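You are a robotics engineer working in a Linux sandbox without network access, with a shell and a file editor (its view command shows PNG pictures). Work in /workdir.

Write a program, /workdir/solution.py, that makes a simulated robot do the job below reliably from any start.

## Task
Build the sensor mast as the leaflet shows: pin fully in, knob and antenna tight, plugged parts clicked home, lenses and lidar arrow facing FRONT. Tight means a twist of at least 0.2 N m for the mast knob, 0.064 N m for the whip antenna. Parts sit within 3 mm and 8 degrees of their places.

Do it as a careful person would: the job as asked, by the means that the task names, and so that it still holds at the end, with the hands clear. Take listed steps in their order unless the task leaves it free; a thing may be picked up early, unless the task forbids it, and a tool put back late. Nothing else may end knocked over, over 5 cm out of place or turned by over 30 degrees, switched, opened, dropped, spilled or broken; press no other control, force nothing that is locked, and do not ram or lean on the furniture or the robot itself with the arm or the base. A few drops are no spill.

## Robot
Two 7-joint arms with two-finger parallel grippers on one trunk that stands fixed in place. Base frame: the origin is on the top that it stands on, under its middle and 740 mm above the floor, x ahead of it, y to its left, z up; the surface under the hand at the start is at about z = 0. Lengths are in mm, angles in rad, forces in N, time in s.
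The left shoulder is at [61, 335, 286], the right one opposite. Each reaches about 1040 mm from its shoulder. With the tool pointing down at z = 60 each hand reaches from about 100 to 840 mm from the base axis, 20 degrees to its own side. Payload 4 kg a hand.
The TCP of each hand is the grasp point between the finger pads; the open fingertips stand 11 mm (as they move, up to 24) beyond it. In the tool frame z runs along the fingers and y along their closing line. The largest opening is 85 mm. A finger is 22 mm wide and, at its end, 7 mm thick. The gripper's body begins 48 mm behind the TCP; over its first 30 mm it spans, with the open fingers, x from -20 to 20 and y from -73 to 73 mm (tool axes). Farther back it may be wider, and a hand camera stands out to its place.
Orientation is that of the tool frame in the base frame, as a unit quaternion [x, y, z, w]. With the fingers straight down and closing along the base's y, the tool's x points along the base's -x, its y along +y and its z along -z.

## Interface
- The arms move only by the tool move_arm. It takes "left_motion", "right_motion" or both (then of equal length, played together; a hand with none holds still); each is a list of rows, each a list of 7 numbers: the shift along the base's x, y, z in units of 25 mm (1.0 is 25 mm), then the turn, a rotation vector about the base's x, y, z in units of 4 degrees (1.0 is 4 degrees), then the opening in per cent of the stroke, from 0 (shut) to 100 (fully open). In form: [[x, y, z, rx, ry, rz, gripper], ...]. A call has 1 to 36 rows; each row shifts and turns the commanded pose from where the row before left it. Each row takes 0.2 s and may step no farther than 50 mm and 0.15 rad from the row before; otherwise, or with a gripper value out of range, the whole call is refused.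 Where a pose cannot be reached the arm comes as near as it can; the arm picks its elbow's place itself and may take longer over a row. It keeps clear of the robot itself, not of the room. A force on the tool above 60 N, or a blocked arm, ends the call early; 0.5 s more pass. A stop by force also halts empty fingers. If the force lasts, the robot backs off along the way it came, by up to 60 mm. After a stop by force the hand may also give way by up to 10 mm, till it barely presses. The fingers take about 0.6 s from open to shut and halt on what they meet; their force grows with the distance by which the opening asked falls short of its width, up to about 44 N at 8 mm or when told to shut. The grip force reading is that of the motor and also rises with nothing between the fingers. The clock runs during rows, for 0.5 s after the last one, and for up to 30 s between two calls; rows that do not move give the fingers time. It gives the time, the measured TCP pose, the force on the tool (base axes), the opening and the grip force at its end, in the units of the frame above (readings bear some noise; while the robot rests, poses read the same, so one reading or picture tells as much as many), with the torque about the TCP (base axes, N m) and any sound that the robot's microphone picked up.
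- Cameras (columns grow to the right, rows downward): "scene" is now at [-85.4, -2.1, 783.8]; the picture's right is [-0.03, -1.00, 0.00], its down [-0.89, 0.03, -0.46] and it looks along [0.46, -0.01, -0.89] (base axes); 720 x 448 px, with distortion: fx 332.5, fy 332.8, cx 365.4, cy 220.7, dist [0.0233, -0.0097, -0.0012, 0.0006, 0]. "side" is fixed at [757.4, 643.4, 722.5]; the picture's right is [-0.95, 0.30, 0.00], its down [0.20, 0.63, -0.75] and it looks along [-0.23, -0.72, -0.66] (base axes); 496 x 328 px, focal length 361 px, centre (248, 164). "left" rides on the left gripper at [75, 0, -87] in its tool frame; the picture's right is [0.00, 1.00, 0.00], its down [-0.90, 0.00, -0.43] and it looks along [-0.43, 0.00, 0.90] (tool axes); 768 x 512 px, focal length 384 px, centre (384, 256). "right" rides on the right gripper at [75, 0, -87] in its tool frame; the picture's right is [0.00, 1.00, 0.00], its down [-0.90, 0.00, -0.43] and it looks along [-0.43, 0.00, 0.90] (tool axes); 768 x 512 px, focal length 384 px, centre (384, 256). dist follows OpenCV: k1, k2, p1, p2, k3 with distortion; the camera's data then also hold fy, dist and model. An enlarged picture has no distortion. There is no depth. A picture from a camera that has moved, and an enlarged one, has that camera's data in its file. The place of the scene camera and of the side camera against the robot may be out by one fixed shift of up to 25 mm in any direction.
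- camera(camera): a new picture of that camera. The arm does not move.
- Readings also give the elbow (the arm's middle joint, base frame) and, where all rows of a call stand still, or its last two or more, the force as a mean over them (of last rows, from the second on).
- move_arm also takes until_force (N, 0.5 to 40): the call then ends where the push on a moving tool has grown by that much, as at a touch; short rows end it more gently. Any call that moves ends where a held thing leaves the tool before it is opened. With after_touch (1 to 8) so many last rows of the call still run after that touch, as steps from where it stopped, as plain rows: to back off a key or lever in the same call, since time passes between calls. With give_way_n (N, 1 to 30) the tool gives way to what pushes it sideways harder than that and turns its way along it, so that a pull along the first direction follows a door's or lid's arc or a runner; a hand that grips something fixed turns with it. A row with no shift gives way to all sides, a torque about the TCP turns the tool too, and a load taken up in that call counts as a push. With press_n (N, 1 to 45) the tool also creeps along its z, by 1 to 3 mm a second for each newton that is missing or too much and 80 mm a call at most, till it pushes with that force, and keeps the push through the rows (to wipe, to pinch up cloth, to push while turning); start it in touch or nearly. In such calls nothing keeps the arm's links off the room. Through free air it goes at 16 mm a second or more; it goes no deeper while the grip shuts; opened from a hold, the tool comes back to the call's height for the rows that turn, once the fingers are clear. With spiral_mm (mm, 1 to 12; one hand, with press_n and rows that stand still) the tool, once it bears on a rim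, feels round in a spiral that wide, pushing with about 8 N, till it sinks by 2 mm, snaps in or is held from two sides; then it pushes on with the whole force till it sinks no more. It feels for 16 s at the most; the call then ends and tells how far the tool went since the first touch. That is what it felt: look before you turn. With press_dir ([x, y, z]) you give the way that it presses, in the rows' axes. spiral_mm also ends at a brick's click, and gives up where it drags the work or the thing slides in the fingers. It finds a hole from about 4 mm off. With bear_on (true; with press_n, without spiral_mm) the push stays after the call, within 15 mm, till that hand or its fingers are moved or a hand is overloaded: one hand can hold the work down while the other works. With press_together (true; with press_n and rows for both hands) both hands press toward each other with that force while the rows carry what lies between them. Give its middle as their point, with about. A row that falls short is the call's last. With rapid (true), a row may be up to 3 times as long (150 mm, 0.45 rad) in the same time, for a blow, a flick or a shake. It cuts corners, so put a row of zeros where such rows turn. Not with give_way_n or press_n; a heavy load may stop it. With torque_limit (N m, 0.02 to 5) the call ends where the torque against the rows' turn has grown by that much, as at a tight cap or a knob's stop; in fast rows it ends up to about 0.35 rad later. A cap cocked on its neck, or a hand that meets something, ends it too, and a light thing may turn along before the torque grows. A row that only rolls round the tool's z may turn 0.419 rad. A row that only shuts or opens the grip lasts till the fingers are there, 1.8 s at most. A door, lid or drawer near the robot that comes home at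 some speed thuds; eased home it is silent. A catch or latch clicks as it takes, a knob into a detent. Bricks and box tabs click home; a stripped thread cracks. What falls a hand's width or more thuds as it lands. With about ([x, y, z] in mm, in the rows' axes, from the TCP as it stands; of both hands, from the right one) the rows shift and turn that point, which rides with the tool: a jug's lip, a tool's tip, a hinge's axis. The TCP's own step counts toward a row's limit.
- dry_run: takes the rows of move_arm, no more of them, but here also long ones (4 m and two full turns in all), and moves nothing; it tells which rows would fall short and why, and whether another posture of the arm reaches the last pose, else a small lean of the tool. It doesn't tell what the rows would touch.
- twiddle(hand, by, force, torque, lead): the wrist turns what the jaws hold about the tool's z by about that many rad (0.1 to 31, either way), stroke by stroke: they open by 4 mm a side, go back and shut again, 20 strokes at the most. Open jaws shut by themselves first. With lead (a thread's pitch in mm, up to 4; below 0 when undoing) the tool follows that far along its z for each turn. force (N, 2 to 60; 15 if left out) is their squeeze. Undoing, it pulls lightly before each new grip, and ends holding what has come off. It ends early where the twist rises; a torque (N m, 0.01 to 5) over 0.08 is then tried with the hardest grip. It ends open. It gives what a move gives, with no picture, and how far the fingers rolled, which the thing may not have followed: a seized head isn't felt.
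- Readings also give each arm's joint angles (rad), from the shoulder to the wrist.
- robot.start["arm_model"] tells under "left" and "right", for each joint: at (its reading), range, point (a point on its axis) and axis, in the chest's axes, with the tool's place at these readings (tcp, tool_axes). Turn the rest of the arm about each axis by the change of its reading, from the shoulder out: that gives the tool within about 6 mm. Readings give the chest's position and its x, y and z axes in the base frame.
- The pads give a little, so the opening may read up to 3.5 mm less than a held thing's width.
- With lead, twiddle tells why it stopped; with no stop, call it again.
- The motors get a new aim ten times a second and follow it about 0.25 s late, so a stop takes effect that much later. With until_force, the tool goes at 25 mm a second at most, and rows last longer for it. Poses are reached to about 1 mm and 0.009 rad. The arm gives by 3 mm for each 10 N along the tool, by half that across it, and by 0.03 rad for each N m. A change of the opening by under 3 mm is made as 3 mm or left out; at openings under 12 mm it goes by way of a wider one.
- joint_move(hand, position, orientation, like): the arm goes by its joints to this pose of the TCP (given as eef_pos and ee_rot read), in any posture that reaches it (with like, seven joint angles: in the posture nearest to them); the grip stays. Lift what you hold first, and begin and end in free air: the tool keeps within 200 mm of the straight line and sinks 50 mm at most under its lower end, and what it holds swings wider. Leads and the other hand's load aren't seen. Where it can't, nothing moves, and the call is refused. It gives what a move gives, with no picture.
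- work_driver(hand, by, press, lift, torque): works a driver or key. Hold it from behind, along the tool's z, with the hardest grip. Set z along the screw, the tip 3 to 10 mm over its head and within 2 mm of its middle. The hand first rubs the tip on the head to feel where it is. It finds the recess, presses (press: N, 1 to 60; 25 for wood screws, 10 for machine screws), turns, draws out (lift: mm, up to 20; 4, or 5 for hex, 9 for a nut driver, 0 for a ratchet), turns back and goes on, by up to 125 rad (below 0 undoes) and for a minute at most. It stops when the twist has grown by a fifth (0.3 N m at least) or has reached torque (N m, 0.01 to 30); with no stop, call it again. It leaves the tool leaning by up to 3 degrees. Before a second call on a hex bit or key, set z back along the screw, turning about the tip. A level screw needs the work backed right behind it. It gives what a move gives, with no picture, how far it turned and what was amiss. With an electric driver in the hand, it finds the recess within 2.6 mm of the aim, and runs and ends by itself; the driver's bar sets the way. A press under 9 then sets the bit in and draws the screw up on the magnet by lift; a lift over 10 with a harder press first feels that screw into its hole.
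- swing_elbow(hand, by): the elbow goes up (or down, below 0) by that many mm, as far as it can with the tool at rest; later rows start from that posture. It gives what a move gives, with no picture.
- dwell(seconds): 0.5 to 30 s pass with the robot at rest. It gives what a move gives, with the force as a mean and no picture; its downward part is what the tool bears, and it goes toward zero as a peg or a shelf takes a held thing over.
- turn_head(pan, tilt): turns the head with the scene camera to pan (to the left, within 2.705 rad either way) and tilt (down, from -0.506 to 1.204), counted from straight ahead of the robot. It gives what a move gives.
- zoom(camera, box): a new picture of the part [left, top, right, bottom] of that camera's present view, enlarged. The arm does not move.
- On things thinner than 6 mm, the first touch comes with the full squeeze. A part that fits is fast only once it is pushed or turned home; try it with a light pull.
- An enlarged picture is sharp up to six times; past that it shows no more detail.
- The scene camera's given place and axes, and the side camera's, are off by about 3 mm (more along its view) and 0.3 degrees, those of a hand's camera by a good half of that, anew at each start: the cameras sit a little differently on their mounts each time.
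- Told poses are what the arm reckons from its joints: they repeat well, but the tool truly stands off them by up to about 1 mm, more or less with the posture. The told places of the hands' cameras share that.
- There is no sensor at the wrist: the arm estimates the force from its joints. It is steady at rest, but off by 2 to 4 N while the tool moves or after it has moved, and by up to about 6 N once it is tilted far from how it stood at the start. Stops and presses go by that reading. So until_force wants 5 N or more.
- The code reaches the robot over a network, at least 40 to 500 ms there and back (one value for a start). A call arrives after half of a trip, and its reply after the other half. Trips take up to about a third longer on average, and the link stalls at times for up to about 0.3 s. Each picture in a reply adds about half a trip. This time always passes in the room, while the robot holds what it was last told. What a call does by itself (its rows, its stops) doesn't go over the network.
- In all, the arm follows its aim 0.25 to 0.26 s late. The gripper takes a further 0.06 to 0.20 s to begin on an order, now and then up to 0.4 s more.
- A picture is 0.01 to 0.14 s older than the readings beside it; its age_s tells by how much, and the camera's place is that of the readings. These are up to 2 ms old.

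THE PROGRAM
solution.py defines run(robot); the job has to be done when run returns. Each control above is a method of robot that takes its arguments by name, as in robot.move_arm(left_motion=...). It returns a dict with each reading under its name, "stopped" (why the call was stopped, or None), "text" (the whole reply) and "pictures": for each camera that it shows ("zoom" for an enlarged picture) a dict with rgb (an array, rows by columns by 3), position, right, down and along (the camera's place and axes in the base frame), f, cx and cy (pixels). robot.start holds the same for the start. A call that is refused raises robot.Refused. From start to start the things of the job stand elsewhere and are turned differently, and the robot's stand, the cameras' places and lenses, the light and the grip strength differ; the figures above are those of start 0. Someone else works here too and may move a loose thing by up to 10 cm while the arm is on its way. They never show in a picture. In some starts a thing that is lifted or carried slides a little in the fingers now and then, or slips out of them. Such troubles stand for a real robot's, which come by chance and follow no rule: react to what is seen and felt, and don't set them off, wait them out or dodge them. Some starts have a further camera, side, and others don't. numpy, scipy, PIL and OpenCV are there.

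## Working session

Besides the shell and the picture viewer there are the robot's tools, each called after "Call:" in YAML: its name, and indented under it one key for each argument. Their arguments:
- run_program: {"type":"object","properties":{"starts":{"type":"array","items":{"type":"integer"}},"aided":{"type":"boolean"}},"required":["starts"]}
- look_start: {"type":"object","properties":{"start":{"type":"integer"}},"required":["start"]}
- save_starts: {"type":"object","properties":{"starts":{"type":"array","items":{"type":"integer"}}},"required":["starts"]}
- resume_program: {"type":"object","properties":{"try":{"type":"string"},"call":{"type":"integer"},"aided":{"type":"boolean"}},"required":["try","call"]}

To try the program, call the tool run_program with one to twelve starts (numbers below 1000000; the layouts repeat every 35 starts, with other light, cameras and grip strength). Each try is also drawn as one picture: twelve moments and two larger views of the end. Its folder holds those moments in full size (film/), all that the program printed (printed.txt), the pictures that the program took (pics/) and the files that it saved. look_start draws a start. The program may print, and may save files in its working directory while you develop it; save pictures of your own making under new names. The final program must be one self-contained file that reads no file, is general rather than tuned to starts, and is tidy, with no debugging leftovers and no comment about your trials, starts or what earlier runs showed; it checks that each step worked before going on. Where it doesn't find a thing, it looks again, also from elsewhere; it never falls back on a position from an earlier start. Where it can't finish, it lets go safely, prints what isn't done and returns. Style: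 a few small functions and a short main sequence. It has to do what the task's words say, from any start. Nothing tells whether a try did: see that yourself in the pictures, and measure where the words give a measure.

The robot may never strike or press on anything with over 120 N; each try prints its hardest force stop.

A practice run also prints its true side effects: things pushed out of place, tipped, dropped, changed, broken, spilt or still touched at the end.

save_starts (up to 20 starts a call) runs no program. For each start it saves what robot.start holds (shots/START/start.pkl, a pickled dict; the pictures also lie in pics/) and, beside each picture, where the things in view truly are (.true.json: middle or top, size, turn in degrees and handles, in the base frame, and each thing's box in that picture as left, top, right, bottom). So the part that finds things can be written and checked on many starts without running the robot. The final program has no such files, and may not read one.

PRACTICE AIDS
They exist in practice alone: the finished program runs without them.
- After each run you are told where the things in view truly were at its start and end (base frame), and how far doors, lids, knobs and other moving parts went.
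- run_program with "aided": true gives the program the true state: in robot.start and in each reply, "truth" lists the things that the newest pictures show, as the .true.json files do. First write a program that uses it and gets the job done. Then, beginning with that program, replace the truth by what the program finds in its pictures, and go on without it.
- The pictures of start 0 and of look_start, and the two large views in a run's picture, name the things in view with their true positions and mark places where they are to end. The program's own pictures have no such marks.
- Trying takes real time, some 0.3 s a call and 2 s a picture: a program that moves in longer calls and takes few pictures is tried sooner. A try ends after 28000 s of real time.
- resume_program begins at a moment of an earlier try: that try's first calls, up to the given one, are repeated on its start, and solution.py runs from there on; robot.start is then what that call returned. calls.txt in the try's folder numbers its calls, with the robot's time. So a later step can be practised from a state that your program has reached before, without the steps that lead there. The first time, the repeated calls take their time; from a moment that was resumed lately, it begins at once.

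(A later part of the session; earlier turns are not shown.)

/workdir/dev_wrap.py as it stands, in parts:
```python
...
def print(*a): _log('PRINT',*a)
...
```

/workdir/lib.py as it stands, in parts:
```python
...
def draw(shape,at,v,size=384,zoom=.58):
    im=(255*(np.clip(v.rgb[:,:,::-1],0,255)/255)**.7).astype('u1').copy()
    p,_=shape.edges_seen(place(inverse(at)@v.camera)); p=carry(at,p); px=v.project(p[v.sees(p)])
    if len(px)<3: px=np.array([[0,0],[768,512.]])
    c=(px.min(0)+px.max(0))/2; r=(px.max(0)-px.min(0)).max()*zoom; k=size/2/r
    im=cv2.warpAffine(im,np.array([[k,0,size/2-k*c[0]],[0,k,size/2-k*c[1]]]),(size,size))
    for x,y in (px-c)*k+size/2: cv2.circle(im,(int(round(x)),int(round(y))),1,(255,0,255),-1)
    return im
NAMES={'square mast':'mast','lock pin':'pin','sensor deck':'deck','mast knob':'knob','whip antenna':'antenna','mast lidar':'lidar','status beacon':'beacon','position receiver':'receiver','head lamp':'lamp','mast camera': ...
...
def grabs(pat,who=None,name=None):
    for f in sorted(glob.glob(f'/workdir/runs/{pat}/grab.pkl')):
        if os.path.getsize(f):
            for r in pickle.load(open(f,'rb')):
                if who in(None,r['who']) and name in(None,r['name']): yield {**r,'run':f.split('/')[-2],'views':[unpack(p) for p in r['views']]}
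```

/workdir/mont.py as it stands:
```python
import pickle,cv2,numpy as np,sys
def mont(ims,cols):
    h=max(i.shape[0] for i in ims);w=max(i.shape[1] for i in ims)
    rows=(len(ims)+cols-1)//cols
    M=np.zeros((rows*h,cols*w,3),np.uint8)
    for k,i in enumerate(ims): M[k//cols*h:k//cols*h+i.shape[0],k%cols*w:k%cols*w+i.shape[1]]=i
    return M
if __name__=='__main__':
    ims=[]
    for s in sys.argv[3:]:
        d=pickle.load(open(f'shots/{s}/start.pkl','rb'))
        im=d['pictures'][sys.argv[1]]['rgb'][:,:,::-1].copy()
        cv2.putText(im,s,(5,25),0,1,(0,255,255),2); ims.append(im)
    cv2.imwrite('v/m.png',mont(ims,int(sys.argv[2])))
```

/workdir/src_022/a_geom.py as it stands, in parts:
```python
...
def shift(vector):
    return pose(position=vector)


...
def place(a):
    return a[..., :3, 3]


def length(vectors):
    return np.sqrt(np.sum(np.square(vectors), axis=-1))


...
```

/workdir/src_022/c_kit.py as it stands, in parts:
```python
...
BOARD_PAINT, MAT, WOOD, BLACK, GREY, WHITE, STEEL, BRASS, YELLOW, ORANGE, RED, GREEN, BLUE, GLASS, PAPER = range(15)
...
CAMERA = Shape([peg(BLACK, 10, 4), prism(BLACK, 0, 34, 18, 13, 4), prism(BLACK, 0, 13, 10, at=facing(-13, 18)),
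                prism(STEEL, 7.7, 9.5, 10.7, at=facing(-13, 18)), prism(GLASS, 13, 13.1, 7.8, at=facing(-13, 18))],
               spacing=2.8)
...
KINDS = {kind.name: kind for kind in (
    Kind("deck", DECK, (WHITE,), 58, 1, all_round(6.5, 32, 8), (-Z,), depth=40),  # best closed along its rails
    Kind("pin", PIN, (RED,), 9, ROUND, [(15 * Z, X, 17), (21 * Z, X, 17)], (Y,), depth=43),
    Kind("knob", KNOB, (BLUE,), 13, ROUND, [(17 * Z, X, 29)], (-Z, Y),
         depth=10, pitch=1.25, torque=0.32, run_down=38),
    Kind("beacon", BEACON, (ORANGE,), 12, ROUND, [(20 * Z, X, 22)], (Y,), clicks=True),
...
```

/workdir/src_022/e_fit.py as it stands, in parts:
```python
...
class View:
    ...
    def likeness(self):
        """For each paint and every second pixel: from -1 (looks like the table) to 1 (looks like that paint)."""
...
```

```bash
cd /workdir && cat src/e_fit.py src/f_sight.py
```

```text
# ------------------------------------------------------------------ fitting shapes to pictures

# Each paint as normal spreads of log(red / green), log(green / blue) and log(green): means, then widths.
PAINTS = {
    BOARD_PAINT: [(0.2, 0.32, 4.95, 0.035, 0.045, 0.18), (0.22, 0.33, 4.7, 0.04, 0.055, 0.28)],
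    MAT: [(-0.2, 0.27, 5.0, 0.045, 0.045, 0.18), (-0.19, 0.28, 4.75, 0.055, 0.055, 0.28)],
    WOOD: [(0.22, 0.4, 5.1, 0.05, 0.06, 0.3)],
    BLACK: [(0.05, 0.1, 4.35, 0.04, 0.045, 0.25), (0.08, 0.2, 3.8, 0.1, 0.11, 0.22)],
    GREY: [(0.02, 0.08, 4.75, 0.035, 0.04, 0.22), (0.07, 0.14, 4.4, 0.07, 0.07, 0.3)],
    WHITE: [(0.04, 0.11, 5.42, 0.03, 0.045, 0.12), (0.05, 0.12, 5.25, 0.03, 0.045, 0.16)],
    STEEL: [(0.06, 0.13, 5.15, 0.05, 0.07, 0.28), (0.17, 0.28, 4.8, 0.08, 0.1, 0.3)],
    BRASS: [(0.38, 0.75, 4.4, 0.08, 0.15, 0.3), (0.17, 0.45, 5.15, 0.07, 0.17, 0.25)],
    YELLOW: [(0.24, 1.3, 4.95, 0.08, 0.3, 0.32), (0.08, 0.65, 5.45, 0.07, 0.35, 0.13)],
    ORANGE: [(0.64, 1.5, 4.7, 0.07, 0.4, 0.28), (0.48, 0.7, 4.9, 0.1, 0.25, 0.25)],
    RED: [(1.05, 0.17, 4.25, 0.24, 0.07, 0.36)],
    GREEN: [(-0.76, 0.61, 4.85, 0.09, 0.06, 0.32), (-0.48, 0.47, 5.15, 0.12, 0.07, 0.18)],
    BLUE: [(-0.26, -0.27, 4.75, 0.09, 0.1, 0.36)],
    GLASS: [(-0.25, -0.42, 4.1, 0.09, 0.18, 0.3), (-0.12, -0.1, 4.2, 0.09, 0.12, 0.35)],
    PAPER: [(0.05, 0.12, 5.25, 0.03, 0.045, 0.18), (0.04, 0.11, 4.7, 0.06, 0.06, 0.4)]}


class View:
    """A picture, the pose of its camera and the things (shape, pose) that may stand in its way."""

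    def __init__(self, picture, camera, screens=(), hand=None):
        self.rgb, self.focal, self.hand = picture["rgb"], picture["f"], hand
        self.centre = np.array([picture["cx"], picture["cy"]]) - 0.5
        self.camera, self.screens = camera, list(screens)
        self.logs = cv2.GaussianBlur(np.log(self.rgb + np.float32(12)), (0, 0), 1.1)
        self.reset()

    def reset(self, known=()):
        """Frees every second pixel for searches, but for those of the screens and of known things."""
        self.free = np.pad(np.ones_like(self.rgb[2:-2:2, 2:-2:2, 0]), 1)
        for shape, at in [*self.screens, *known]:
            self.blank(shape, at)

    @cached_property
    def slopes(self):
        across, down = (cv2.Sobel(self.logs, -1, *order) / 8 for order in ((1, 0), (0, 1)))
        return np.dstack([(across * across).sum(2), (across * down).sum(2), (down * down).sum(2)])

    @cached_property
    def likeness(self):
        """For each paint and every second pixel: from -1 (looks like the table) to 1 (looks like that paint)."""
        red, green, blue = np.moveaxis(self.logs[::2, ::2], 2, 0)
        colour = np.stack([red - green, green - blue, green])
        chance = np.array([np.mean([np.exp(-0.5 * np.square((colour - spread[:3]) / spread[3:]).sum(0))
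                                    / spread[3:].prod() for spread in np.float32(PAINTS[paint])[..., None, None]], 0)
                           for paint in sorted(PAINTS)])
        rest = np.tensordot([0.5, 0.35, 0.15], chance[:3], 1) + 0.03 * chance[3:].max(0) + 0.02
        return np.float32(np.clip(np.log(chance / rest + 1e-9) / 3, -1, 1))

    def blank(self, shape, at):
        """Leaves the pixels of a known thing out of all further searches."""
        for _, hull in shape.solids:
            outline = cv2.convexHull(np.int32(self.project(carry(at, hull.points)) / 2 + 0.5))
            cv2.fillConvexPoly(self.free, outline, 0)
            cv2.polylines(self.free, [outline], True, 0, int(2.5 * self.scale(place(at))) + 1)

    def pixels(self, points, poses=np.eye(4)[None]):
        """Where the points fall in `free`, as flat indices, when each of the poses carries them."""
        lens = np.c_[np.diag([self.focal, self.focal, 0])[:, :2], [*self.centre + 1, 2], np.zeros(3)]
        chains = np.swapaxes(lens @ inverse(self.camera) @ poses, 0, 1).astype(np.float32, order="C")
        across, down, depth = chains @ np.float32(np.c_[points, np.ones(len(points))].T)
        depth, (rows, columns) = np.maximum(depth, 1), self.free.shape
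        return np.int32(np.clip(down / depth, 0, rows - 1)) * columns + np.int32(np.clip(across / depth, 0, columns - 1))

    def project(self, points):
        local = (points - place(self.camera)) @ self.camera[:3, :3]
        return local[..., :2] / np.maximum(local[..., 2:], 1) * self.focal + self.centre

    def scale(self, point):
        """Pixels for each mm at a point."""
        return self.focal / max((point - place(self.camera)) @ self.camera[:3, 2], 30)

    def sees(self, points):
        seen = between(self.project(points), 3, np.array(self.rgb.shape[1::-1]) - 4)
        for shape, at in self.screens:
            back = inverse(at)
            eye, local = place(back @ self.camera), carry(back, points)
            near = seen & (length(np.cross(unit(local - eye), shape.middle - eye)) < shape.radius)
            if near.any():
                seen[near] = ~shape.hides(eye, local[near]) & (shape.distance(local[near], 1) > -1)
        return seen


def sample(image, pixels):
    return cv2.remap(image, pixels.astype(np.float32), None, cv2.INTER_LINEAR)


def edge_pull(shape, at, view, reach):
    """How the picture's edges within about `reach` mm pull on a shape: the normal equations for a
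    step of its pose, and how well each of its visible edge points is matched."""
    points, along = shape.edges_seen(place(inverse(at) @ view.camera))
    points, along = carry(at, points), along @ at[:3, :3].T
    seen = view.sees(points)
    if seen.sum() < 8:
        return np.zeros((6, 6)), np.zeros(6), np.zeros(1)
    points, along, scale = points[seen], along[seen], view.scale(points[seen].mean(0))
    pixels = view.project(points)
    normal = unit(view.project(points + 0.1 * along) - pixels)[:, ::-1] * [1, -1]
    spread = max(reach * scale, 1.0)
    offsets = np.arange(-int(2.5 * spread) - 2, int(2.5 * spread) + 3)
    xx, xy, yy = np.moveaxis(sample(view.slopes, pixels[:, None] + normal[:, None] * offsets[:, None]), 2, 0)
    energy = xx * normal[:, :1] ** 2 + 2 * xy * normal[:, :1] * normal[:, 1:] + yy * normal[:, 1:] ** 2
    slope = np.sqrt(np.maximum(4 * energy - 3 * (xx + yy), 0))
    before, peak, after = slope[:, :-2], slope[:, 1:-1], slope[:, 2:]
    where = offsets[1:-1] + np.clip((after - before) / np.maximum(4 * peak - 2 * before - 2 * after, 1e-9), -1, 1)
    weight = ((peak > before) & (peak >= after)) * peak ** 3 / (peak ** 3 + 0.022 ** 3)
    weight = weight * np.exp(-0.5 * (where / spread) ** 2)
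    total = weight.sum(1)
    miss = (weight * where).sum(1) / (total + 1e-9) / scale
    pull = np.stack([np.sum((view.project(points + 0.1 * axis) - pixels) * normal, 1) for axis in (X, Y, Z)], 1)
    jac = np.c_[pull, np.cross(points - place(at), pull)] * 10 / scale
    trust = total / (total + 0.15) / (0.3 + reach) ** 2
    return jac.T @ (jac * trust[:, None]), jac.T @ (trust * miss), weight.max(1)


def adjust(shape, at, views, links, doubt, reach):
    """Finds unknowns of the given doubt that bring the shape onto the edges of all views; each view's
    link turns the unknowns into a step of the pose. Gives them and how well each edge point matches."""
    unknowns, prior = np.zeros(len(doubt)), np.diag(1 / np.square(doubt))
    for now in [*np.geomspace(reach, 0.25, int(4 * np.log2(reach / 0.25)) + 2), 0.25]:
        pulls = [edge_pull(shape, nudge(at, link @ unknowns), view, now) for view, link in zip(views, links)]
        matrix = prior + sum(link.T @ pull[0] @ link for pull, link in zip(pulls, links))
        vector = sum(link.T @ pull[1] for pull, link in zip(pulls, links)) - prior @ unknowns
        unknowns += np.linalg.solve(matrix, vector)
    return unknowns, np.concatenate([pull[2] for pull in pulls])


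def fit(shape, at, views, reach=2.0, doubt=(5, 5, 5, 0.2, 0.2, 0.2), axes=np.eye(3)):
    """Refines a pose whose doubt is given along `axes`; each further view may itself be a little off."""
    links = [np.c_[np.kron(np.eye(2), axes), np.kron(own[1:], np.eye(6, 3))] for own in np.eye(len(views))]
    unknowns, matches = adjust(shape, at, views, links, np.r_[doubt, [0.4] * 3 * (len(views) - 1)], reach)
    return nudge(at, np.mean(links, 0) @ unknowns), matches


# ------------------------------------------------------------------ recognising things

ON_TABLE = (9, 9, 0.01, 1e-5, 1e-5, 0.1)  # the doubt about a thing that stands level at a known height
GOOD_MATCH = 0.4


def paint_score(shape, poses, views):
    """For each pose, the area that the shape explains better than the table does, and its whole area."""
    total, back = np.zeros((2, len(poses))), inverse(poses)
    for view in views:
        pixels = view.pixels(shape.skin, poses)
        likeness = view.likeness.take(pixels + shape.paints * view.free.size) * view.free.take(pixels)
        area = shape.skin_seen(place(back @ view.camera))
        total += [np.sum(area * likeness, 1), area.sum(1)]
    return total


def distinct(poses, twins):
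    """Which poses differ from all those before them."""
    z_alike, x_alike = (poses[:, :3, axis] @ poses[:, :3, axis].T for axis in (2, 0))
    x_alike = np.abs(np.sin(np.arccos(np.clip(x_alike, -1, 1)) * twins / 2)) < 0.13 * twins
    near = length(place(poses)[:, None] - place(poses)) < 10
    return ~np.triu((z_alike > 0.97) & x_alike & near, 1).any(0)


def storey(height):
    """About the height of what lies under a thing: the table or the mounted deck."""
    return np.where(height > 100, DECK_TOP - 5, 0)


def search(shape, poses, views, wobble, twins=1, effort=300):
    """Lets the best of the given poses climb to where the shape's paints suit the views; best first."""
    dice, pivot = np.random.default_rng(0), shift(shape.middle)
    scores = np.concatenate([paint_score(shape.rough, batch, views)[0]
                             for batch in np.array_split(poses, len(poses) // 2000 + 1)])
    for keep, size in zip(np.geomspace(effort / 2, effort / 20, 14).astype(int), np.geomspace(1, 0.12, 14)):
        poses = poses[np.argsort(-scores)[:2 * keep]]
        poses = poses[distinct(poses, twins)][:keep]
        brood = 3 * effort // len(poses)
        steps = dice.normal(size=(len(poses) * brood, 6)) * wobble * size
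        steps[::brood] = 0
        trials = nudge(np.repeat(poses @ pivot, brood, 0), steps) @ inverse(pivot)
        if wobble[2]:
            lowest = trials[:, 2, 3] + (trials[:, 2, :3] @ shape.corners.T).min(1)
            trials[:, 2, 3] += np.clip(lowest, storey(lowest) - 1, storey(lowest) + FOOT_TOP) - lowest
        scores = paint_score(shape, trials, views)[0]
        best = scores.reshape(-1, brood).argmax(1) + np.arange(len(poses)) * brood
        poses, scores = trials[best], scores[best]
    poses = poses[np.argsort(-scores)]
    return poses[distinct(poses, twins)]


def best_fit(shape, poses, views, **options):
    """Fits from each pose; gives the fit that suits paints and edges best, and the share of its edges that match."""
    poses, matches = zip(*(fit(shape, at, views, **options) for at in poses))
    explained, whole = paint_score(shape, np.array(poses), views)
    edges = np.array([np.sum(match - 0.3) for match in matches]) / max(map(len, matches))
    best = np.argmax(explained / whole.max() + 1.5 * edges)
    return poses[best], matches[best].mean()


def settle(shape, at, match, views):
    """Takes a part that seems to lean only a little as level, where the views bear that out as well."""
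    up, pivot = at[2, :3], shift(shape.middle)
    lean = pose(Rotation.align_vectors([up], [up * (np.repeat([length(up[:2]), abs(up[2])], [2, 1]) > 0.13)])[0].as_matrix())
    flat, matches = fit(shape, at @ pivot @ lean @ inverse(pivot), views, 1.5, (3, 3, 3, 1e-4, 1e-4, 0.1))
    return (flat, matches.mean()) if matches.mean() > 0.92 * match else (at, match)


def cross_hole(at, views):
    """Above 0 where the views show the mast's hole as this pose has it, below 0 where on the other faces."""
    total, span = 0, np.arange(-3, 3.1, 0.5)
    for view, (sign, face) in itertools.product(views, zip((1, -1, 1, -1), at @ turn(Z, [0, 90, 180, 270]) @ MAST_HOLE)):
        points = carry(face, grid(span, span + 1, 0.3).reshape(-1, 3))
        squareness = unit(place(view.camera) - place(face)) @ face[:3, 2]
        if squareness > 0.15 and view.sees(points).all():
            contrast = sample(view.logs[..., 1], view.project(points).reshape(len(span), -1, 2)).std(1).mean()
            total += sign * squareness * np.log(contrast / 0.035 + 0.1)
    return total


def spots(kind, views, kit, heights):
    """Where on the table the views show a blot of the kind's paints, and how clearly; the clearest first."""
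    found = []
    for height in heights:
        points = carry(kit, grid(np.arange(-520, 560, 3), np.arange(-230, 300, 3), height))
        marked, free = 0, np.float32(0.3)
        for view in views:
            pixels = view.pixels(points.reshape(-1, 3)).reshape(points.shape[:2])
            marked += (np.maximum(view.likeness[list(kind.marks)].max(0), 0) * view.free).take(pixels)
            free += view.free.take(pixels)
        inner, outer = (np.divide(*(cv2.GaussianBlur(image, (0, 0), kind.blot * size) for image in (marked, free)))
                        for size in (0.2, 0.55))
        blots = inner - 1.3 * outer
        peaks = (blots == cv2.dilate(blots, np.ones((int(kind.blot) | 1,) * 2))) & (blots > 0.12)
        found += zip(blots[peaks], points[peaks])
    return sorted(found, key=lambda spot: -spot[0])


def guesses(kind, spot, views, effort=300):
    """The poses in which a part may rest on a level top at the spot."""
    poses = product(turn(Z, np.arange(0, 360, 15)), kind.shape.lies)
    poses[:, :3, 3] += (spot - place(poses @ shift(kind.heart))) * [1, 1, 0] + (storey(spot[2]) + 8) * Z
    return search(kind.shape, poses, views, [*[kind.shape.radius / 8] * 3, 0, 0, 0.15], kind.twins, effort)


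def evidence(shape, at, views):
    """How well the views bear a pose out, by its paints, by its edges and by bare table around it."""
    total, count = 0, 0.7
    for view in views:
        seen = view.free.take(view.pixels(shape.rough.skin, at[None])).mean()
        explained, whole = paint_score(shape, at[None], [view])[:, 0]
        total, count = total + explained / whole + 2 * seen * (edge_pull(shape, at, view, 1.5)[2].mean() - 0.3), count + seen
    return total / count


def locate(kind, views, kit, ruled_out, upstairs):
    """The rough pose of the likeliest part of a kind in views of the whole table, or None."""
    found = [(1, kit @ MAST_STAND)] if kind.shape is MAST else []
    heights = [*kind.heights, *[kind.heights[0] + DECK_TOP - BOARD_TOP] * upstairs]
    for clearness, spot in spots(kind, views, kit, heights)[:4 + len(ruled_out)]:
        near = [view for view in views if view.free.take(view.pixels(spot[None]))]
        if near:
            found.append((clearness, best_fit(kind.shape, guesses(kind, spot, near, 100)[:2], near)[0]))
    merits = [2 * clearness + evidence(kind.shape, at, views) - sum(length(place(at) - point) < 40 for point in ruled_out)
              for clearness, at in found]
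    return found[np.argmax(merits)][1] if max(merits, default=0) > 0.7 else None


def recognise(kind, rough, views):
    """The pose of a part in close views, and the share of its edges that they bear out."""
    shape, heart = kind.shape, shift(kind.heart)
    resting = guesses(kind, place(rough @ heart), views)
    tumbled = product(shift(place(resting[0] @ heart)), LEANS, turn(Z, np.arange(0, 360 / kind.twins, 20)))
    tumbled = search(shape, tumbled @ inverse(heart), views, np.repeat([shape.radius / 8, 0.15], 3), kind.twins)
    at, _ = best_fit(shape, [rough, *resting[:4], *tumbled[:4]], views)
    flips = at @ heart @ pose(Rotation.create_group("O").as_matrix()) @ inverse(heart)
    flips = search(shape, flips, views, np.repeat([shape.radius / 8, 0], 3), kind.twins, 160)
    at, match = settle(shape, *best_fit(shape, [at, *flips[:6]], views), views)
    return at @ turn(Z, 90 * (shape is MAST and cross_hole(at, views) < 0)), match


def find_standing(shape, views, pitch):
    """The likeliest poses of a large thing that stands upright somewhere on the table."""
    places = shift(grid(np.arange(50, 900, pitch), np.arange(-600, 600, pitch)))
    poses = product(places, turn(Z, np.arange(0, 360, 20)))
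    return search(shape, poses, views, [pitch / 3, pitch / 3, 0, 0, 0, 0.1], effort=200)


def find_again(shape, at, views, reach):
    """The pose of a level thing that may have been pushed some way."""
    span = np.arange(-120, 121, 20)
    poses = product(at, shift(grid(span, span)), turn(Z, [-20, 0, 20]))
    rough = search(shape, poses, views, [7, 7, 0, 0, 0, 0.1], effort=100)[0]
    return best_fit(shape, [at, rough], views, reach=reach, doubt=ON_TABLE)[0]
```

```bash
cd /workdir && cat src/c_kit.py src/b_shape.py
```

```text
# ------------------------------------------------------------------ the kit and the gripper
# Each part has its origin where it seats, z up and its front toward -y. The kit's origin lies on
# the table under the middle of the foot.

BOARD_PAINT, MAT, WOOD, BLACK, GREY, WHITE, STEEL, BRASS, YELLOW, ORANGE, RED, GREEN, BLUE, GLASS, PAPER = range(15)
BOARD_TOP, FOOT_TOP, PIN_HEIGHT, SOCKET_TOP, DECK_TOP = 11, 26, 42, 61, 114


def facing(y, z):
    return over(0, y, z) @ turn(X, 90)


def peg(paint, *sizes, at=np.eye(4)):
    return solid(paint, (0, *sizes), (-5.3, *sizes), (-7.5, *np.subtract(sizes, 1)), at=at)


def rails(x, y, half_length, apart):
    return [prism(WOOD, BOARD_TOP, 20, half_length, 4.5, at=over(x, y + side)) for side in (-apart, apart)]


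MAST_STAND = over(-135, -100, BOARD_TOP)
BOARD = Shape([prism(BOARD_PAINT, 0, BOARD_TOP, 359, 159, 12, at=over(0, -5))], spacing=24)
LABEL = Shape([prism(WHITE, 0, BOARD_TOP, 55, 10, at=over(0, -152))], spacing=24)
RESTS = Shape([rail for x in (-310, -225, 225, 310) for rail in rails(x, -100, 15, 9.5)]
              + rails(190, -15, 15, 10.5) + rails(290, 85, 15, 12.5) + rails(175, 80, 23, 10.5)
              + [prism(WOOD, BOARD_TOP, 29, 4.5, 45, at=over(x, 78)) for x in (-298, -178)]
              + [prism(STEEL, BOARD_TOP, 20, 3, at=over(x, y)) for x, y in ((290, -10), (-135, -35))]
              + [prism(WOOD, BOARD_TOP, 29, 16, 4, at=over(120, -75)),
                 prism(WOOD, BOARD_TOP, 19, 15, 4, at=over(120, -116)),
                 prism(WOOD, 0, 10, 22, 22, at=MAST_STAND)], spacing=6)
FOOT = Shape([prism(GREY, 13.5, FOOT_TOP, 69.8, 59.8, 11.5), prism(GREY, FOOT_TOP, SOCKET_TOP, 18.9, 18.9),
              prism(WHITE, FOOT_TOP, FOOT_TOP + 0.1, 18.2, 7.2, at=over(36, -34))],
             [mouth(over(0, 0, SOCKET_TOP), 14.6, 14.6), mouth(over(0, 0, SOCKET_TOP - 1.8), 12.7, 12.7),
              mouth(facing(-18.9, PIN_HEIGHT), 5)], 4)
FOOT_ON_BOARD = Shape(FOOT.solids + [prism(BOARD_PAINT, 10, BOARD_TOP, 100, 95)], spacing=7)
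LEAFLET = Shape([prism(PAPER, 2, 303, 210, 2, at=over(0, -95) @ turn(X, -30)), prism(PAPER, 0, 4, 150, 95),
                 *[(PAPER, ConvexHull([[x + side, y, z] for side in (-2, 2) for y, z in ((-90, 0), (90, 0), (20, 190))]))
                   for x in (-110, 110)]], spacing=20)
LEAFLET_SHADE = Shape([prism(PAPER, 0, 30, 235, 150, at=over(0, 50))], spacing=90)
MAST_HOLE = facing(-12.3, 16)
MAST = Shape([solid(STEEL, (0, 11.4, 11.4), (1.5, 12.3, 12.3), (80, 12.3, 12.3)),
              solid(STEEL, (80, 3.8), (108.5, 3.8), (110, 3))],
             [mouth(turn(Z, side) @ MAST_HOLE, 4.5) for side in (0, 180)], 3.5)
PIN = Shape([solid(RED, (0, 7.5), (0.9, 8.4), (19.1, 8.4), (20, 7.5)), prism(STEEL, 20, 20.2, 3.9),
             solid(STEEL, (0, 2.7), (-41, 2.7), (-43, 1.5))], spacing=2)
DECK = Shape([prism(WHITE, -4, 0, 106, 60, 12.5, at=over(0, 14)), prism(WHITE, 0, 12, 15.8),
              prism(GREY, -18, -4, 18, 18), prism(BRASS, 0, 2, 6, at=over(88, 54)),
              prism(STEEL, 2, 11.5, 2.6, at=over(88, 54))],
             [mouth(over(x, y, -0.7), *sizes) for x, y, *sizes in (
                 (-82, -27, 10.2, 4.1), (82, -27, 10.2, 4.1), (-40, -29, 5.2, 4.1), (40, -29, 5.2, 4.1),
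                 (-74, 42, 7.2, 7.2), (52, 30, 5.1), (-14, 47, 4.1), (14, 47, 2.7))]
             + [mouth(over(0, 0, 11.7), 4.2)], 6)
KNOB = Shape([prism(BRASS, 0, 11, 8.5), prism(BLUE, 11, 24, 14.6)], [mouth(over(0, 0, 23), 4.2)], 2.2)
ANTENNA = Shape([prism(BRASS, 0, 12.5, 8.2), solid(BLACK, (12.5, 8.3), (36, 8.3), (41.6, 4.1)),
                 solid(BLACK, (41.6, 4.1), (69.8, 3.5), (72.3, 2))])
LIDAR = Shape([prism(GREY, 0, 15.2, 23.9), prism(BLACK, 15.2, 36, 22.4), solid(GREY, (36, 23.5), (40.6, 23.5), (42, 17)),
               peg(STEEL, 4, at=over(-14, 0)), peg(STEEL, 2.5, at=over(14, 0)),
               (WHITE, ConvexHull([[x, y, z] for x, y in ((-9, 4), (9, 4), (0, -17)) for z in (42, 42.1)]))],
              spacing=3.2)
BEACON = Shape([peg(BLACK, 4.8), prism(BLACK, 0, 12, 11.3),
                solid(ORANGE, (12, 10.9), (31, 10.9), (36.6, 8.9), (40, 4.9))], spacing=2.2)
RECEIVER = Shape([peg(BLACK, 7, 7), prism(GREEN, 0, 14, 21, 21, 8.4), prism(GREEN, 14, 18, 17, 17, 8.3)], spacing=3)
LAMP = Shape([peg(BLACK, 5, 4), prism(YELLOW, 0, 28, 10.9, 9.9, 3), prism(STEEL, 0, 5.2, 9.2, at=facing(-9.9, 16))],
             spacing=2.2)
CAMERA = Shape([peg(BLACK, 10, 4), prism(BLACK, 0, 34, 18, 13, 4), prism(BLACK, 0, 13, 10, at=facing(-13, 18)),
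                prism(STEEL, 7.7, 9.5, 10.7, at=facing(-13, 18)), prism(GLASS, 13, 13.1, 7.8, at=facing(-13, 18))],
               spacing=2.8)


@dataclass(eq=False)
class Kind:
    """A kind of part: how it is spotted, gripped, set down and fitted."""
    name: str
    shape: Shape
    marks: tuple  # the paints by which it is spotted
    blot: float  # the radius of the patch that they show
    twins: int  # how many turns about its z look the same and fit the same
    pinches: list  # middle, closing line, width and any extra cost of each place where it can be held
    soles: tuple  # the sides on which it may be set down
    heights: tuple = (25,)  # about how far over the table its patch may lie
    depth: float = 7.5  # how far it goes into its seat
    pitch: float = 0  # of its thread
    torque: float = 0  # with which it is tightened
    run_down: float = 0  # about how many rad it takes to screw it on
    clicks: bool = False
    flat_sides: bool = False

    @cached_property
    def heart(self):
        return self.shape.skin[np.isin(self.shape.paints, self.marks)].mean(0)

    @cached_property
    def turns(self):
        return turn(Z, np.arange(self.twins) * 360 / self.twins)


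def all_round(z, width, crosswise=0):
    """Pinches all round a part; closing along its x costs `crosswise`."""
    return [(z * Z, line, width, crosswise * line[0] ** 2) for line in turn(Z, np.arange(0, 180, 15))[:, :3, 0]]


ROUND = 24
KINDS = {kind.name: kind for kind in (
    Kind("deck", DECK, (WHITE,), 58, 1, all_round(6.5, 32, 8), (-Z,), depth=40),  # best closed along its rails
    Kind("pin", PIN, (RED,), 9, ROUND, [(15 * Z, X, 17), (21 * Z, X, 17)], (Y,), depth=43),
    Kind("knob", KNOB, (BLUE,), 13, ROUND, [(17 * Z, X, 29)], (-Z, Y),
         depth=10, pitch=1.25, torque=0.32, run_down=38),
    Kind("beacon", BEACON, (ORANGE,), 12, ROUND, [(20 * Z, X, 22)], (Y,), clicks=True),
    Kind("receiver", RECEIVER, (GREEN,), 20, 4, [(8 * Z, X, 42)], (-Z, Y), clicks=True, flat_sides=True),
    Kind("lamp", LAMP, (YELLOW,), 12, 1, [(17 * Z, X, 22), (17 * Z - 2.5 * Y, Y, 25), (10.3 * Z, Z, 35.5)],
         (Y, X, -X), clicks=True, flat_sides=True),
    Kind("lidar", LIDAR, (GREY, WHITE), 24, 1, all_round(17, 48), (-Z, Y), heights=(50,)),
    Kind("camera", CAMERA, (BLACK,), 17, 1, [(19 * Z, X, 36), (19.5 * Z - 6.5 * Y, Y, 39), (13.3 * Z, Z, 41.5)],
         (-Z, Y, X, -X), heights=(35,), clicks=True, flat_sides=True),
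    Kind("antenna", ANTENNA, (BLACK,), 8, ROUND, [(25 * Z, X, 16.5)], (-Z, Y), (18, 42),
         depth=9.5, pitch=1, torque=0.12, run_down=19),
    Kind("mast", MAST, (STEEL,), 12, 2, [(66 * Z, X, 25), (66 * Z, Y, 25)], (-Z, X, Y), (32, 93), 35))}

PIN_SEAT = facing(-19.2, PIN_HEIGHT)
# The leaflet's steps in their order: the part, what takes it, and its seat there.
STEPS = [("mast", "foot", over(0, 0, FOOT_TOP)), ("pin", "foot", PIN_SEAT), ("deck", "foot", over(0, 0, DECK_TOP)),
         ("knob", "deck", over(0, 0, 12)), ("antenna", "deck", over(88, 54, 2)), ("lidar", "deck", over(0, 47)),
         ("beacon", "deck", over(52, 30)), ("receiver", "deck", over(-74, 42)),
         ("lamp", "deck", over(-40, -29)), ("lamp", "deck", over(40, -29)),
         ("camera", "deck", over(-82, -27)), ("camera", "deck", over(82, -27))]

FULL_OPENING = 85.2
TRUNK = Shape([prism(GREY, 0, 345, 55, at=over(60, y)) for y in (-330, 330)]
              + [prism(GREY, 0, 140, 54), prism(GREY, 60, 850, 75, 45, at=over(-90, 0))], spacing=80)
TRUNK_SHADE = Shape([prism(GREY, 0, 200, 80, at=over(60, y)) for y in (-330, 330)], spacing=90)
MOUNT = pose(np.transpose([[0, 1, 0], [-0.9028, 0, -0.4301], [-0.4301, 0, 0.9028]]), [75, 0, -87.2])
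PALM = Shape([solid(BLACK, (-49, 20, 22), (-80, 20, 42), (-100, 20, 40)), prism(BLACK, -170, -100, 39),
              prism(BLACK, -120, -83, 13, 17, at=over(-43, 0)), prism(BLACK, -115, -82, 28, 13, at=over(69, 0)),
              prism(BLACK, -170, -135, 22, 46, at=over(57, 0))], spacing=14)


def tip(opening):
    """How far the fingertips stand beyond the TCP."""
    return np.sqrt(57 ** 2 - (opening / 2 - 5.5) ** 2) - 32.3


def pads(opening):
    outline = [*ring(0, 10.85, 18.65, 5)[:10, :2], (-10.85, -18.65), (10.85, -18.65)]
    return [(BLACK, ConvexHull([[x, side * (opening / 2 + y), z + tip(opening) - 18.6] for x, z in outline
                                for y in layer])) for side in (-1, 1) for layer in ((0, 1.4), (1.4, 6.5))]


@lru_cache(64)
def fingers(opening):
    """The pads, their backs and the links that carry them."""
    y, z = opening / 2, tip(opening)
    plates = ((8, [(y + 6, z - 6), (y + 13.5, z - 8), (y + 13.5, z - 40), (y + 6, z - 40)]),
              (14, [(y + 2, z - 38), (y + 30, z - 44), (64 + y / 7, -62 - y * 0.65), (30, -85), (y + 2, z - 50)]),
              (19.5, [(y * 0.7, z - 58), (y * 0.7 + 16, z - 58), (22, -83), (5, -83)]))
    return Shape(pads(opening) + [(BLACK, ConvexHull([[x, side * a, b] for x in (-half, half) for a, b in outline]))
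                                  for half, outline in plates for side in (-1, 1)], spacing=11)


# ------------------------------------------------------------------ shapes

def ring(z, half_x, half_y=None, radius=0):
    """The outline of a rounded rectangle at height z, or of a circle where one size is given."""
    steps = np.linspace(0, 90, 7 if half_y is None else 5 if radius else 1)
    if half_y is None:
        half_y = radius = half_x
    angles = np.add.outer([0, 90, 180, 270], steps).ravel() * DEG
    corners = np.repeat([[1, 1], [-1, 1], [-1, -1], [1, -1]], len(steps), 0) * [half_x - radius, half_y - radius]
    return np.c_[corners + radius * np.c_[np.cos(angles), np.sin(angles)], np.full(len(angles), z)]


def solid(paint, *rings, at=np.eye(4)):
    """A convex piece that spans the given rings."""
    return paint, ConvexHull(carry(at, np.vstack([ring(*sizes) for sizes in rings])))


def prism(paint, low, high, *sizes, at=np.eye(4)):
    return solid(paint, (low, *sizes), (high, *sizes), at=at)


def mouth(at, *sizes):
    """The rim of a hole, as edges: start, end and the normals on their two sides."""
    rim = carry(at, ring(0, *sizes))
    return np.stack(np.broadcast_arrays(rim, np.roll(rim, -1, 0), at[:3, 2], at[:3, 2]), 1)


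def hull_edges(hull):
    face, corner = np.nonzero(hull.neighbors > np.arange(hull.nsimplex)[:, None])
    ends = [hull.points[hull.simplices[face, (corner + k) % 3]] for k in (1, 2)]
    edges = np.stack([*ends, hull.equations[face, :3], hull.equations[hull.neighbors[face, corner], :3]], 1)
    return edges[length(edges[:, 2] - edges[:, 3]) > 0.01]


def edge_samples(edges, spacing):
    """Points spread evenly along edges, each with its edge's direction and two normals."""
    run = np.r_[0, np.cumsum(length(edges[:, 1] - edges[:, 0]))]
    where = np.interp(np.arange(0.1, run[-1], spacing), run, np.arange(len(run)))
    start, end, left, right = np.swapaxes(edges[where.astype(int)], 0, 1)
    return np.stack([start + (end - start) * (where % 1)[:, None], unit(end - start), left, right], 1)


def hull_skin(hull, spacing):
    """Points spread evenly over a convex piece, with their normals."""
    a, b, c = np.swapaxes(hull.points[hull.simplices], 0, 1)
    area = np.cumsum(length(np.cross(b - a, c - a))) / 2
    index = np.arange(max(4, int(area[-1] / spacing ** 2))) + 0.5
    face = np.searchsorted(area, index / len(index) * area[-1])
    u, v = np.sqrt(index * 0.7549 % 1)[:, None], (index * 0.5698 % 1)[:, None]
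    return a[face] * (1 - u) + b[face] * u * (1 - v) + c[face] * u * v, hull.equations[face, :3]


class Shape:
    """Convex pieces and hole mouths, with sample points on their skin and along their edges."""

    def __init__(self, solids, mouths=(), spacing=2.5):
        self.pieces = [(np.unique(hull.equations.round(5), axis=0), hull.min_bound, hull.max_bound)
                       for _, hull in solids]
        self.corners = np.vstack([hull.points for _, hull in solids])
        self.middle = (self.corners.min(0) + self.corners.max(0)) / 2
        self.radius = length(self.corners - self.middle).max()
        self.solids, self.spacing = solids, spacing

        skins = [hull_skin(hull, spacing) for _, hull in solids]
        paints = np.concatenate([[paint] * len(points) for (paint, _), (points, _) in zip(solids, skins)])
        points, normals = (np.vstack(column) for column in zip(*skins))
        outside = self.distance(points + 0.05 * normals) > 0
        self.skin, self.normals, self.paints = points[outside], normals[outside], paints[outside]

        creases = edge_samples(np.vstack([hull_edges(hull) for _, hull in solids]), spacing / 2)
        self.edges = np.vstack([creases[self.distance(creases[:, 0]) > -0.05]]
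                               + [edge_samples(rims, spacing / 3) for rims in mouths])
        self.sunk = np.maximum(0, -self.distance(self.edges[:, 0]))

    def distance(self, points, within=40):
        """About how far points lie outside the shape: negative inside it, and `within` at the most."""
        out = np.full(len(points), float(within))
        index = np.flatnonzero(between(points, self.corners.min(0) - within, self.corners.max(0) + within))
        points = points[index]
        for faces, low, high in self.pieces:
            near = between(points, low - within, high + within)
            if near.any():
                by_faces = (faces[:, :3] @ points[near].T + faces[:, 3:]).max(0)
                by_box = length(points[near] - np.clip(points[near], low, high))
                by_both = np.where(by_box > 0, np.maximum(by_faces, by_box), by_faces)
                out[index[near]] = np.minimum(out[index[near]], by_both)
        return out

    def hides(self, eye, points):
        """Which points the shape hides from the eye; a piece never hides what lies within it."""
        hidden = np.zeros(len(points), bool)
        for faces, _, _ in self.pieces:
            here, there = faces[:, :3] @ points.T + faces[:, 3:] + 0.03, faces[:, :3] @ eye[:, None] + faces[:, 3:]
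            crossing = here / (here - there + 1e-12)
            enters = np.where(here > 0, np.where(there < 0, crossing, 2), 0).max(0)
            leaves = np.where((here <= 0) & (there > 0), crossing, 1).min(0)
            hidden |= (enters > 0) & (enters < leaves)
        return hidden

    def edges_seen(self, eye):
        """Points and directions of the outline, the creases and the rims that an eye sees."""
        points, along, left, right = np.swapaxes(self.edges, 0, 1)
        sight = unit(eye - points)
        a, b, bend = np.sum(sight * left, 1), np.sum(sight * right, 1), np.sum(left * right, 1)
        seen = np.flatnonzero((a * b < 0) | (np.maximum(a, b) > 0.15) & ((bend < 0.8) | (bend > 0.99999)))
        seen = seen[~self.hides(eye, points[seen] + 1.5 * self.sunk[seen, None] * left[seen])]
        return points[seen], along[seen]

    @cached_property
    def rough(self):
        return Shape(self.solids, spacing=2 * self.spacing)

    @cached_property
    def lies(self):
        """The ways in which the shape can rest on a level top, with its middle over the origin."""
        faces = ConvexHull(self.corners - self.middle).equations
        faces = faces[np.argsort(-faces[:, 3])]
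        faces = faces[~np.triu(faces[:, :3] @ faces[:, :3].T > 0.97, 1).any(0)]
        spins = [Rotation.align_vectors([-Z], [face[:3]])[0].as_matrix() for face in faces]
        return pose(spins, -faces[:, 3:] * Z) @ shift(-self.middle)

    @cached_property
    def uncovered(self):
        eyes = self.middle + (250 + 2 * self.radius) * DIRECTIONS
        return np.array([~self.hides(eye, self.skin) | (self.normals @ (eye - self.middle) < 0) for eye in eyes])

    def skin_seen(self, eyes):
        """The solid angle under which each eye sees each skin point."""
        sights = unit(eyes - self.middle)
        spread = sights * np.square(self.spacing / length(eyes - self.middle))[:, None]
        return np.maximum(0, np.float32(spread @ self.normals.T)) * self.uncovered[np.argmax(sights @ DIRECTIONS.T, 1)]
```

```bash
cd /workdir && cat grab.py t21.py lib.py | head -150; ls runs | tail -15
```

```text
# grab.py RUNGLOB : replays runs with their own code, saving (who,kind,at,views,extra) of recognise/pick/sight_load/check_seated to RUN/grab.pkl
import sys,os,glob,pickle,numpy as np,cv2,replay
for d in sorted(glob.glob('/workdir/runs/'+sys.argv[1])):
    if os.path.exists(d+'/grab.pkl'): continue
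    open(d+'/grab.pkl','wb').close(); os.makedirs(d+'/re',exist_ok=True); os.chdir(d+'/re'); g={'__name__':'__main__'}; exec(compile(open(d+'/solution.py').read(),'s','exec'),g); R=replay.Replay(d); out=[]
    def pack(v):
        return dict(png=cv2.imencode('.png',v.rgb)[1],f=v.focal,c=v.centre+.5,camera=v.camera,screens=[(g['_name'](s) if g['_name'](s)!='?' else round(v.hand.width),a) for s,a in v.screens])
    def truth(): return next(c[2]['truth'] for c in R.calls[R.i-1::-1] if isinstance(c[2],dict) and c[2].get('truth')) if 'truth' in R.start else []
    def wrap(f):
        def h(shape,at,views,*a,**k):
            o=f(shape,at,views,*a,**k); fr=sys._getframe(1); who=fr.f_code.co_name
            if who in('inspect','pick','sight_load','check_seated','sight_host') and not(who=='sight_load' and np.ndim(at)==3):
                out.append(dict(who=who,name=g['_name'](getattr(shape,'shape',shape)),at=at,out=o[0],views=[pack(v) for v in views],call=R.i,truth=truth(),tool=views[-1].hand.tool))
            return o
        return h
    for n in('fit','best_fit','recognise'): g[n]=wrap(g[n])
    g['run'](R); pickle.dump(out,open(d+'/grab.pkl','wb')); print(d,R.i,len(R.calls),flush=True)
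# t21.py GLOB : recognise() on recorded inspections against the recorded result and truth
from lib import *
def err(r,at):
    sh=KINDS[r['name']].shape; T=[t for t in r['truth'] if NAMES.get(t['name'])==r['name']]
    if not T: return '-'
    mid=place(at@shift(sh.middle)); t=min(T,key=lambda t:length(mid-t['centre']))
    return f"{(mid-t['centre']).round()} tilt {np.arccos(np.clip(at[2,2],-1,1))/DEG:.0f}/{t['tilt']}"
O={}
for r in grabs(sys.argv[1],'inspect'):
    k=KINDS[r['name']]; V=r['views']; at,m=recognise(k,r['at'],V)
    links=[np.c_[np.eye(6),np.kron(own[1:],np.eye(6,3))] for own in np.eye(2)]
    u=adjust(k.shape,at,V,links,np.r_[5,5,5,.2,.2,.2,.4,.4,.4],2)[0]; O.setdefault(r['run'],[]).append(length(u[6:]))
    d=np.array([gap(r['out']@shift(k.shape.middle),a@shift(k.shape.middle)) for a in at@k.turns]); d=d[np.argmin(length(d[:,3:]))]
    if length(d[:3])>1.5 or length(d[3:])>(.15 if k.twins>4 else .07) or m<.56: print(r['run'],r['call'],r['name'],f'm {m:.2f} d {length(d[:3]):.1f} {length(d[3:])/DEG:.0f}','old',err(r,r['out']),'new',err(r,at),flush=True)
for a,b in O.items(): print(a,np.percentile(b,[50,100]).round(1))
import glob,os,pickle,json,sys,time
for _f in sorted(glob.glob('/workdir/src/*.py')): exec(compile(open(_f).read(),_f,'exec'))
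from mont import mont
np.set_printoptions(precision=2,suppress=True,linewidth=200)
def draw(shape,at,v,size=384,zoom=.58):
    im=(255*(np.clip(v.rgb[:,:,::-1],0,255)/255)**.7).astype('u1').copy()
    p,_=shape.edges_seen(place(inverse(at)@v.camera)); p=carry(at,p); px=v.project(p[v.sees(p)])
    if len(px)<3: px=np.array([[0,0],[768,512.]])
    c=(px.min(0)+px.max(0))/2; r=(px.max(0)-px.min(0)).max()*zoom; k=size/2/r
    im=cv2.warpAffine(im,np.array([[k,0,size/2-k*c[0]],[0,k,size/2-k*c[1]]]),(size,size))
    for x,y in (px-c)*k+size/2: cv2.circle(im,(int(round(x)),int(round(y))),1,(255,0,255),-1)
    return im
NAMES={'square mast':'mast','lock pin':'pin','sensor deck':'deck','mast knob':'knob','whip antenna':'antenna','mast lidar':'lidar','status beacon':'beacon','position receiver':'receiver','head lamp':'lamp','mast camera':'camera'}
def load(f,opening=85,mount=MOUNT):
    j=json.load(open(f[:-4]+'.json')); j['rgb']=cv2.imread(f)[:,:,::-1].copy()
    cam=pose(Rotation.from_matrix(np.transpose([j[a] for a in('right','down','along')])).as_matrix(),j['position']); tool=cam@inverse(MOUNT)
    return View(j,tool@mount,[(fingers(opening),tool)])
def truth_of(s):
    out={}
    for f in glob.glob(f'/workdir/shots/{s%35}/pics/*.true.json'):
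        t=json.load(open(f))
        for x in (t if isinstance(t,list) else t['things']): out[(x['name'],tuple(x['centre']))]=x
    return list(out.values())
def label(im,t):
    cv2.putText(im,t,(3,14),0,.45,(0,0,0),3); cv2.putText(im,t,(3,14),0,.45,(0,255,255),1); return im
def unpack(p):
    return View(dict(rgb=cv2.imdecode(p['png'],1),f=p['f'],cx=p['c'][0],cy=p['c'][1]),p['camera'],[(globals()[s.upper()] if isinstance(s,str) else fingers(s),a) for s,a in p['screens']])
def grabs(pat,who=None,name=None):
    for f in sorted(glob.glob(f'/workdir/runs/{pat}/grab.pkl')):
        if os.path.getsize(f):
            for r in pickle.load(open(f,'rb')):
                if who in(None,r['who']) and name in(None,r['name']): yield {**r,'run':f.split('/')[-2],'views':[unpack(p) for p in r['views']]}
021_start3
021_start4
021_start7
022_start50
022_start51
022_start52
022_start53
022_start54
022_start56
022_start57
022_start58
022_start59
022_start60
022_start61
022_start63
```

```bash
cd /workdir && export OMP_NUM_THREADS=1 && (timeout 550 python grab.py 022_start56 > g1.out 2>&1 & timeout 550 python grab.py 022_start61 > g2.out 2>&1; wait); cat g1.out g2.out | tail
```

```text
/workdir/runs/022_start56 879 879
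/workdir/runs/022_start61 416 416
```

```bash
cd /workdir && export OMP_NUM_THREADS=1 && (nohup sh -c "python grab.py '022_start5[0-4]'" > g1.out 2>&1 &) ; cat > t22.py <<'E'
from lib import *
R=list(grabs('022_start56','inspect','camera'))
ims=[]
for r in R:
    T=[t for t in r['truth'] if NAMES.get(t['name'])=='camera']
    print(r['call'],place(r['at']@shift(CAMERA.middle)),place(r['out']@shift(CAMERA.middle)),[(t['centre'],t['tilt'],t.get('turn')) for t in T])
r=[r for r in R if length(place(r['at'])-[704,-555,32])<50][0]
k=KINDS['camera']; V=r['views']
for v in V:
    ims.append(draw(CAMERA,r['at'],v,384,1.0)); 
    L=v.likeness[BLACK]; ims.append(cv2.resize(cv2.applyColorMap(np.uint8((L*v.free+1)*127),cv2.COLORMAP_JET),(384,384)))
    ims.append(cv2.resize(v.rgb[:,:,::-1],(384,384)))
cv2.imwrite('v/m.png',np.vstack([np.hstack(ims[:3]),np.hstack(ims[3:])]))
E
python t22.py
```

```text
361 [592.76 160.99  36.  ] [592.42 159.    31.71] [([704.0, -555.0, 32.0], 0, None), ([593.0, 159.0, 32.0], 0, None)]
397 [ 706.08 -557.09   33.92] [ 702.33 -564.16   35.84] [([704.0, -555.0, 32.0], 0, None), ([628.0, -118.0, 128.0], 1, None)]
424 [385.32 374.46 119.28] [334.86 418.7  153.78] [([704.0, -555.0, 32.0], 0, None), ([628.0, -118.0, 128.0], 1, None)]
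474 [355.   -15.04  33.69] [362.91 -28.01  17.49] [([704.0, -555.0, 32.0], 0, None), ([628.0, -118.0, 128.0], 1, None)]
503 [338.38 -24.57  -1.48] [347.63 -23.18  37.19] [([704.0, -555.0, 32.0], 0, None), ([628.0, -118.0, 128.0], 1, None)]
```

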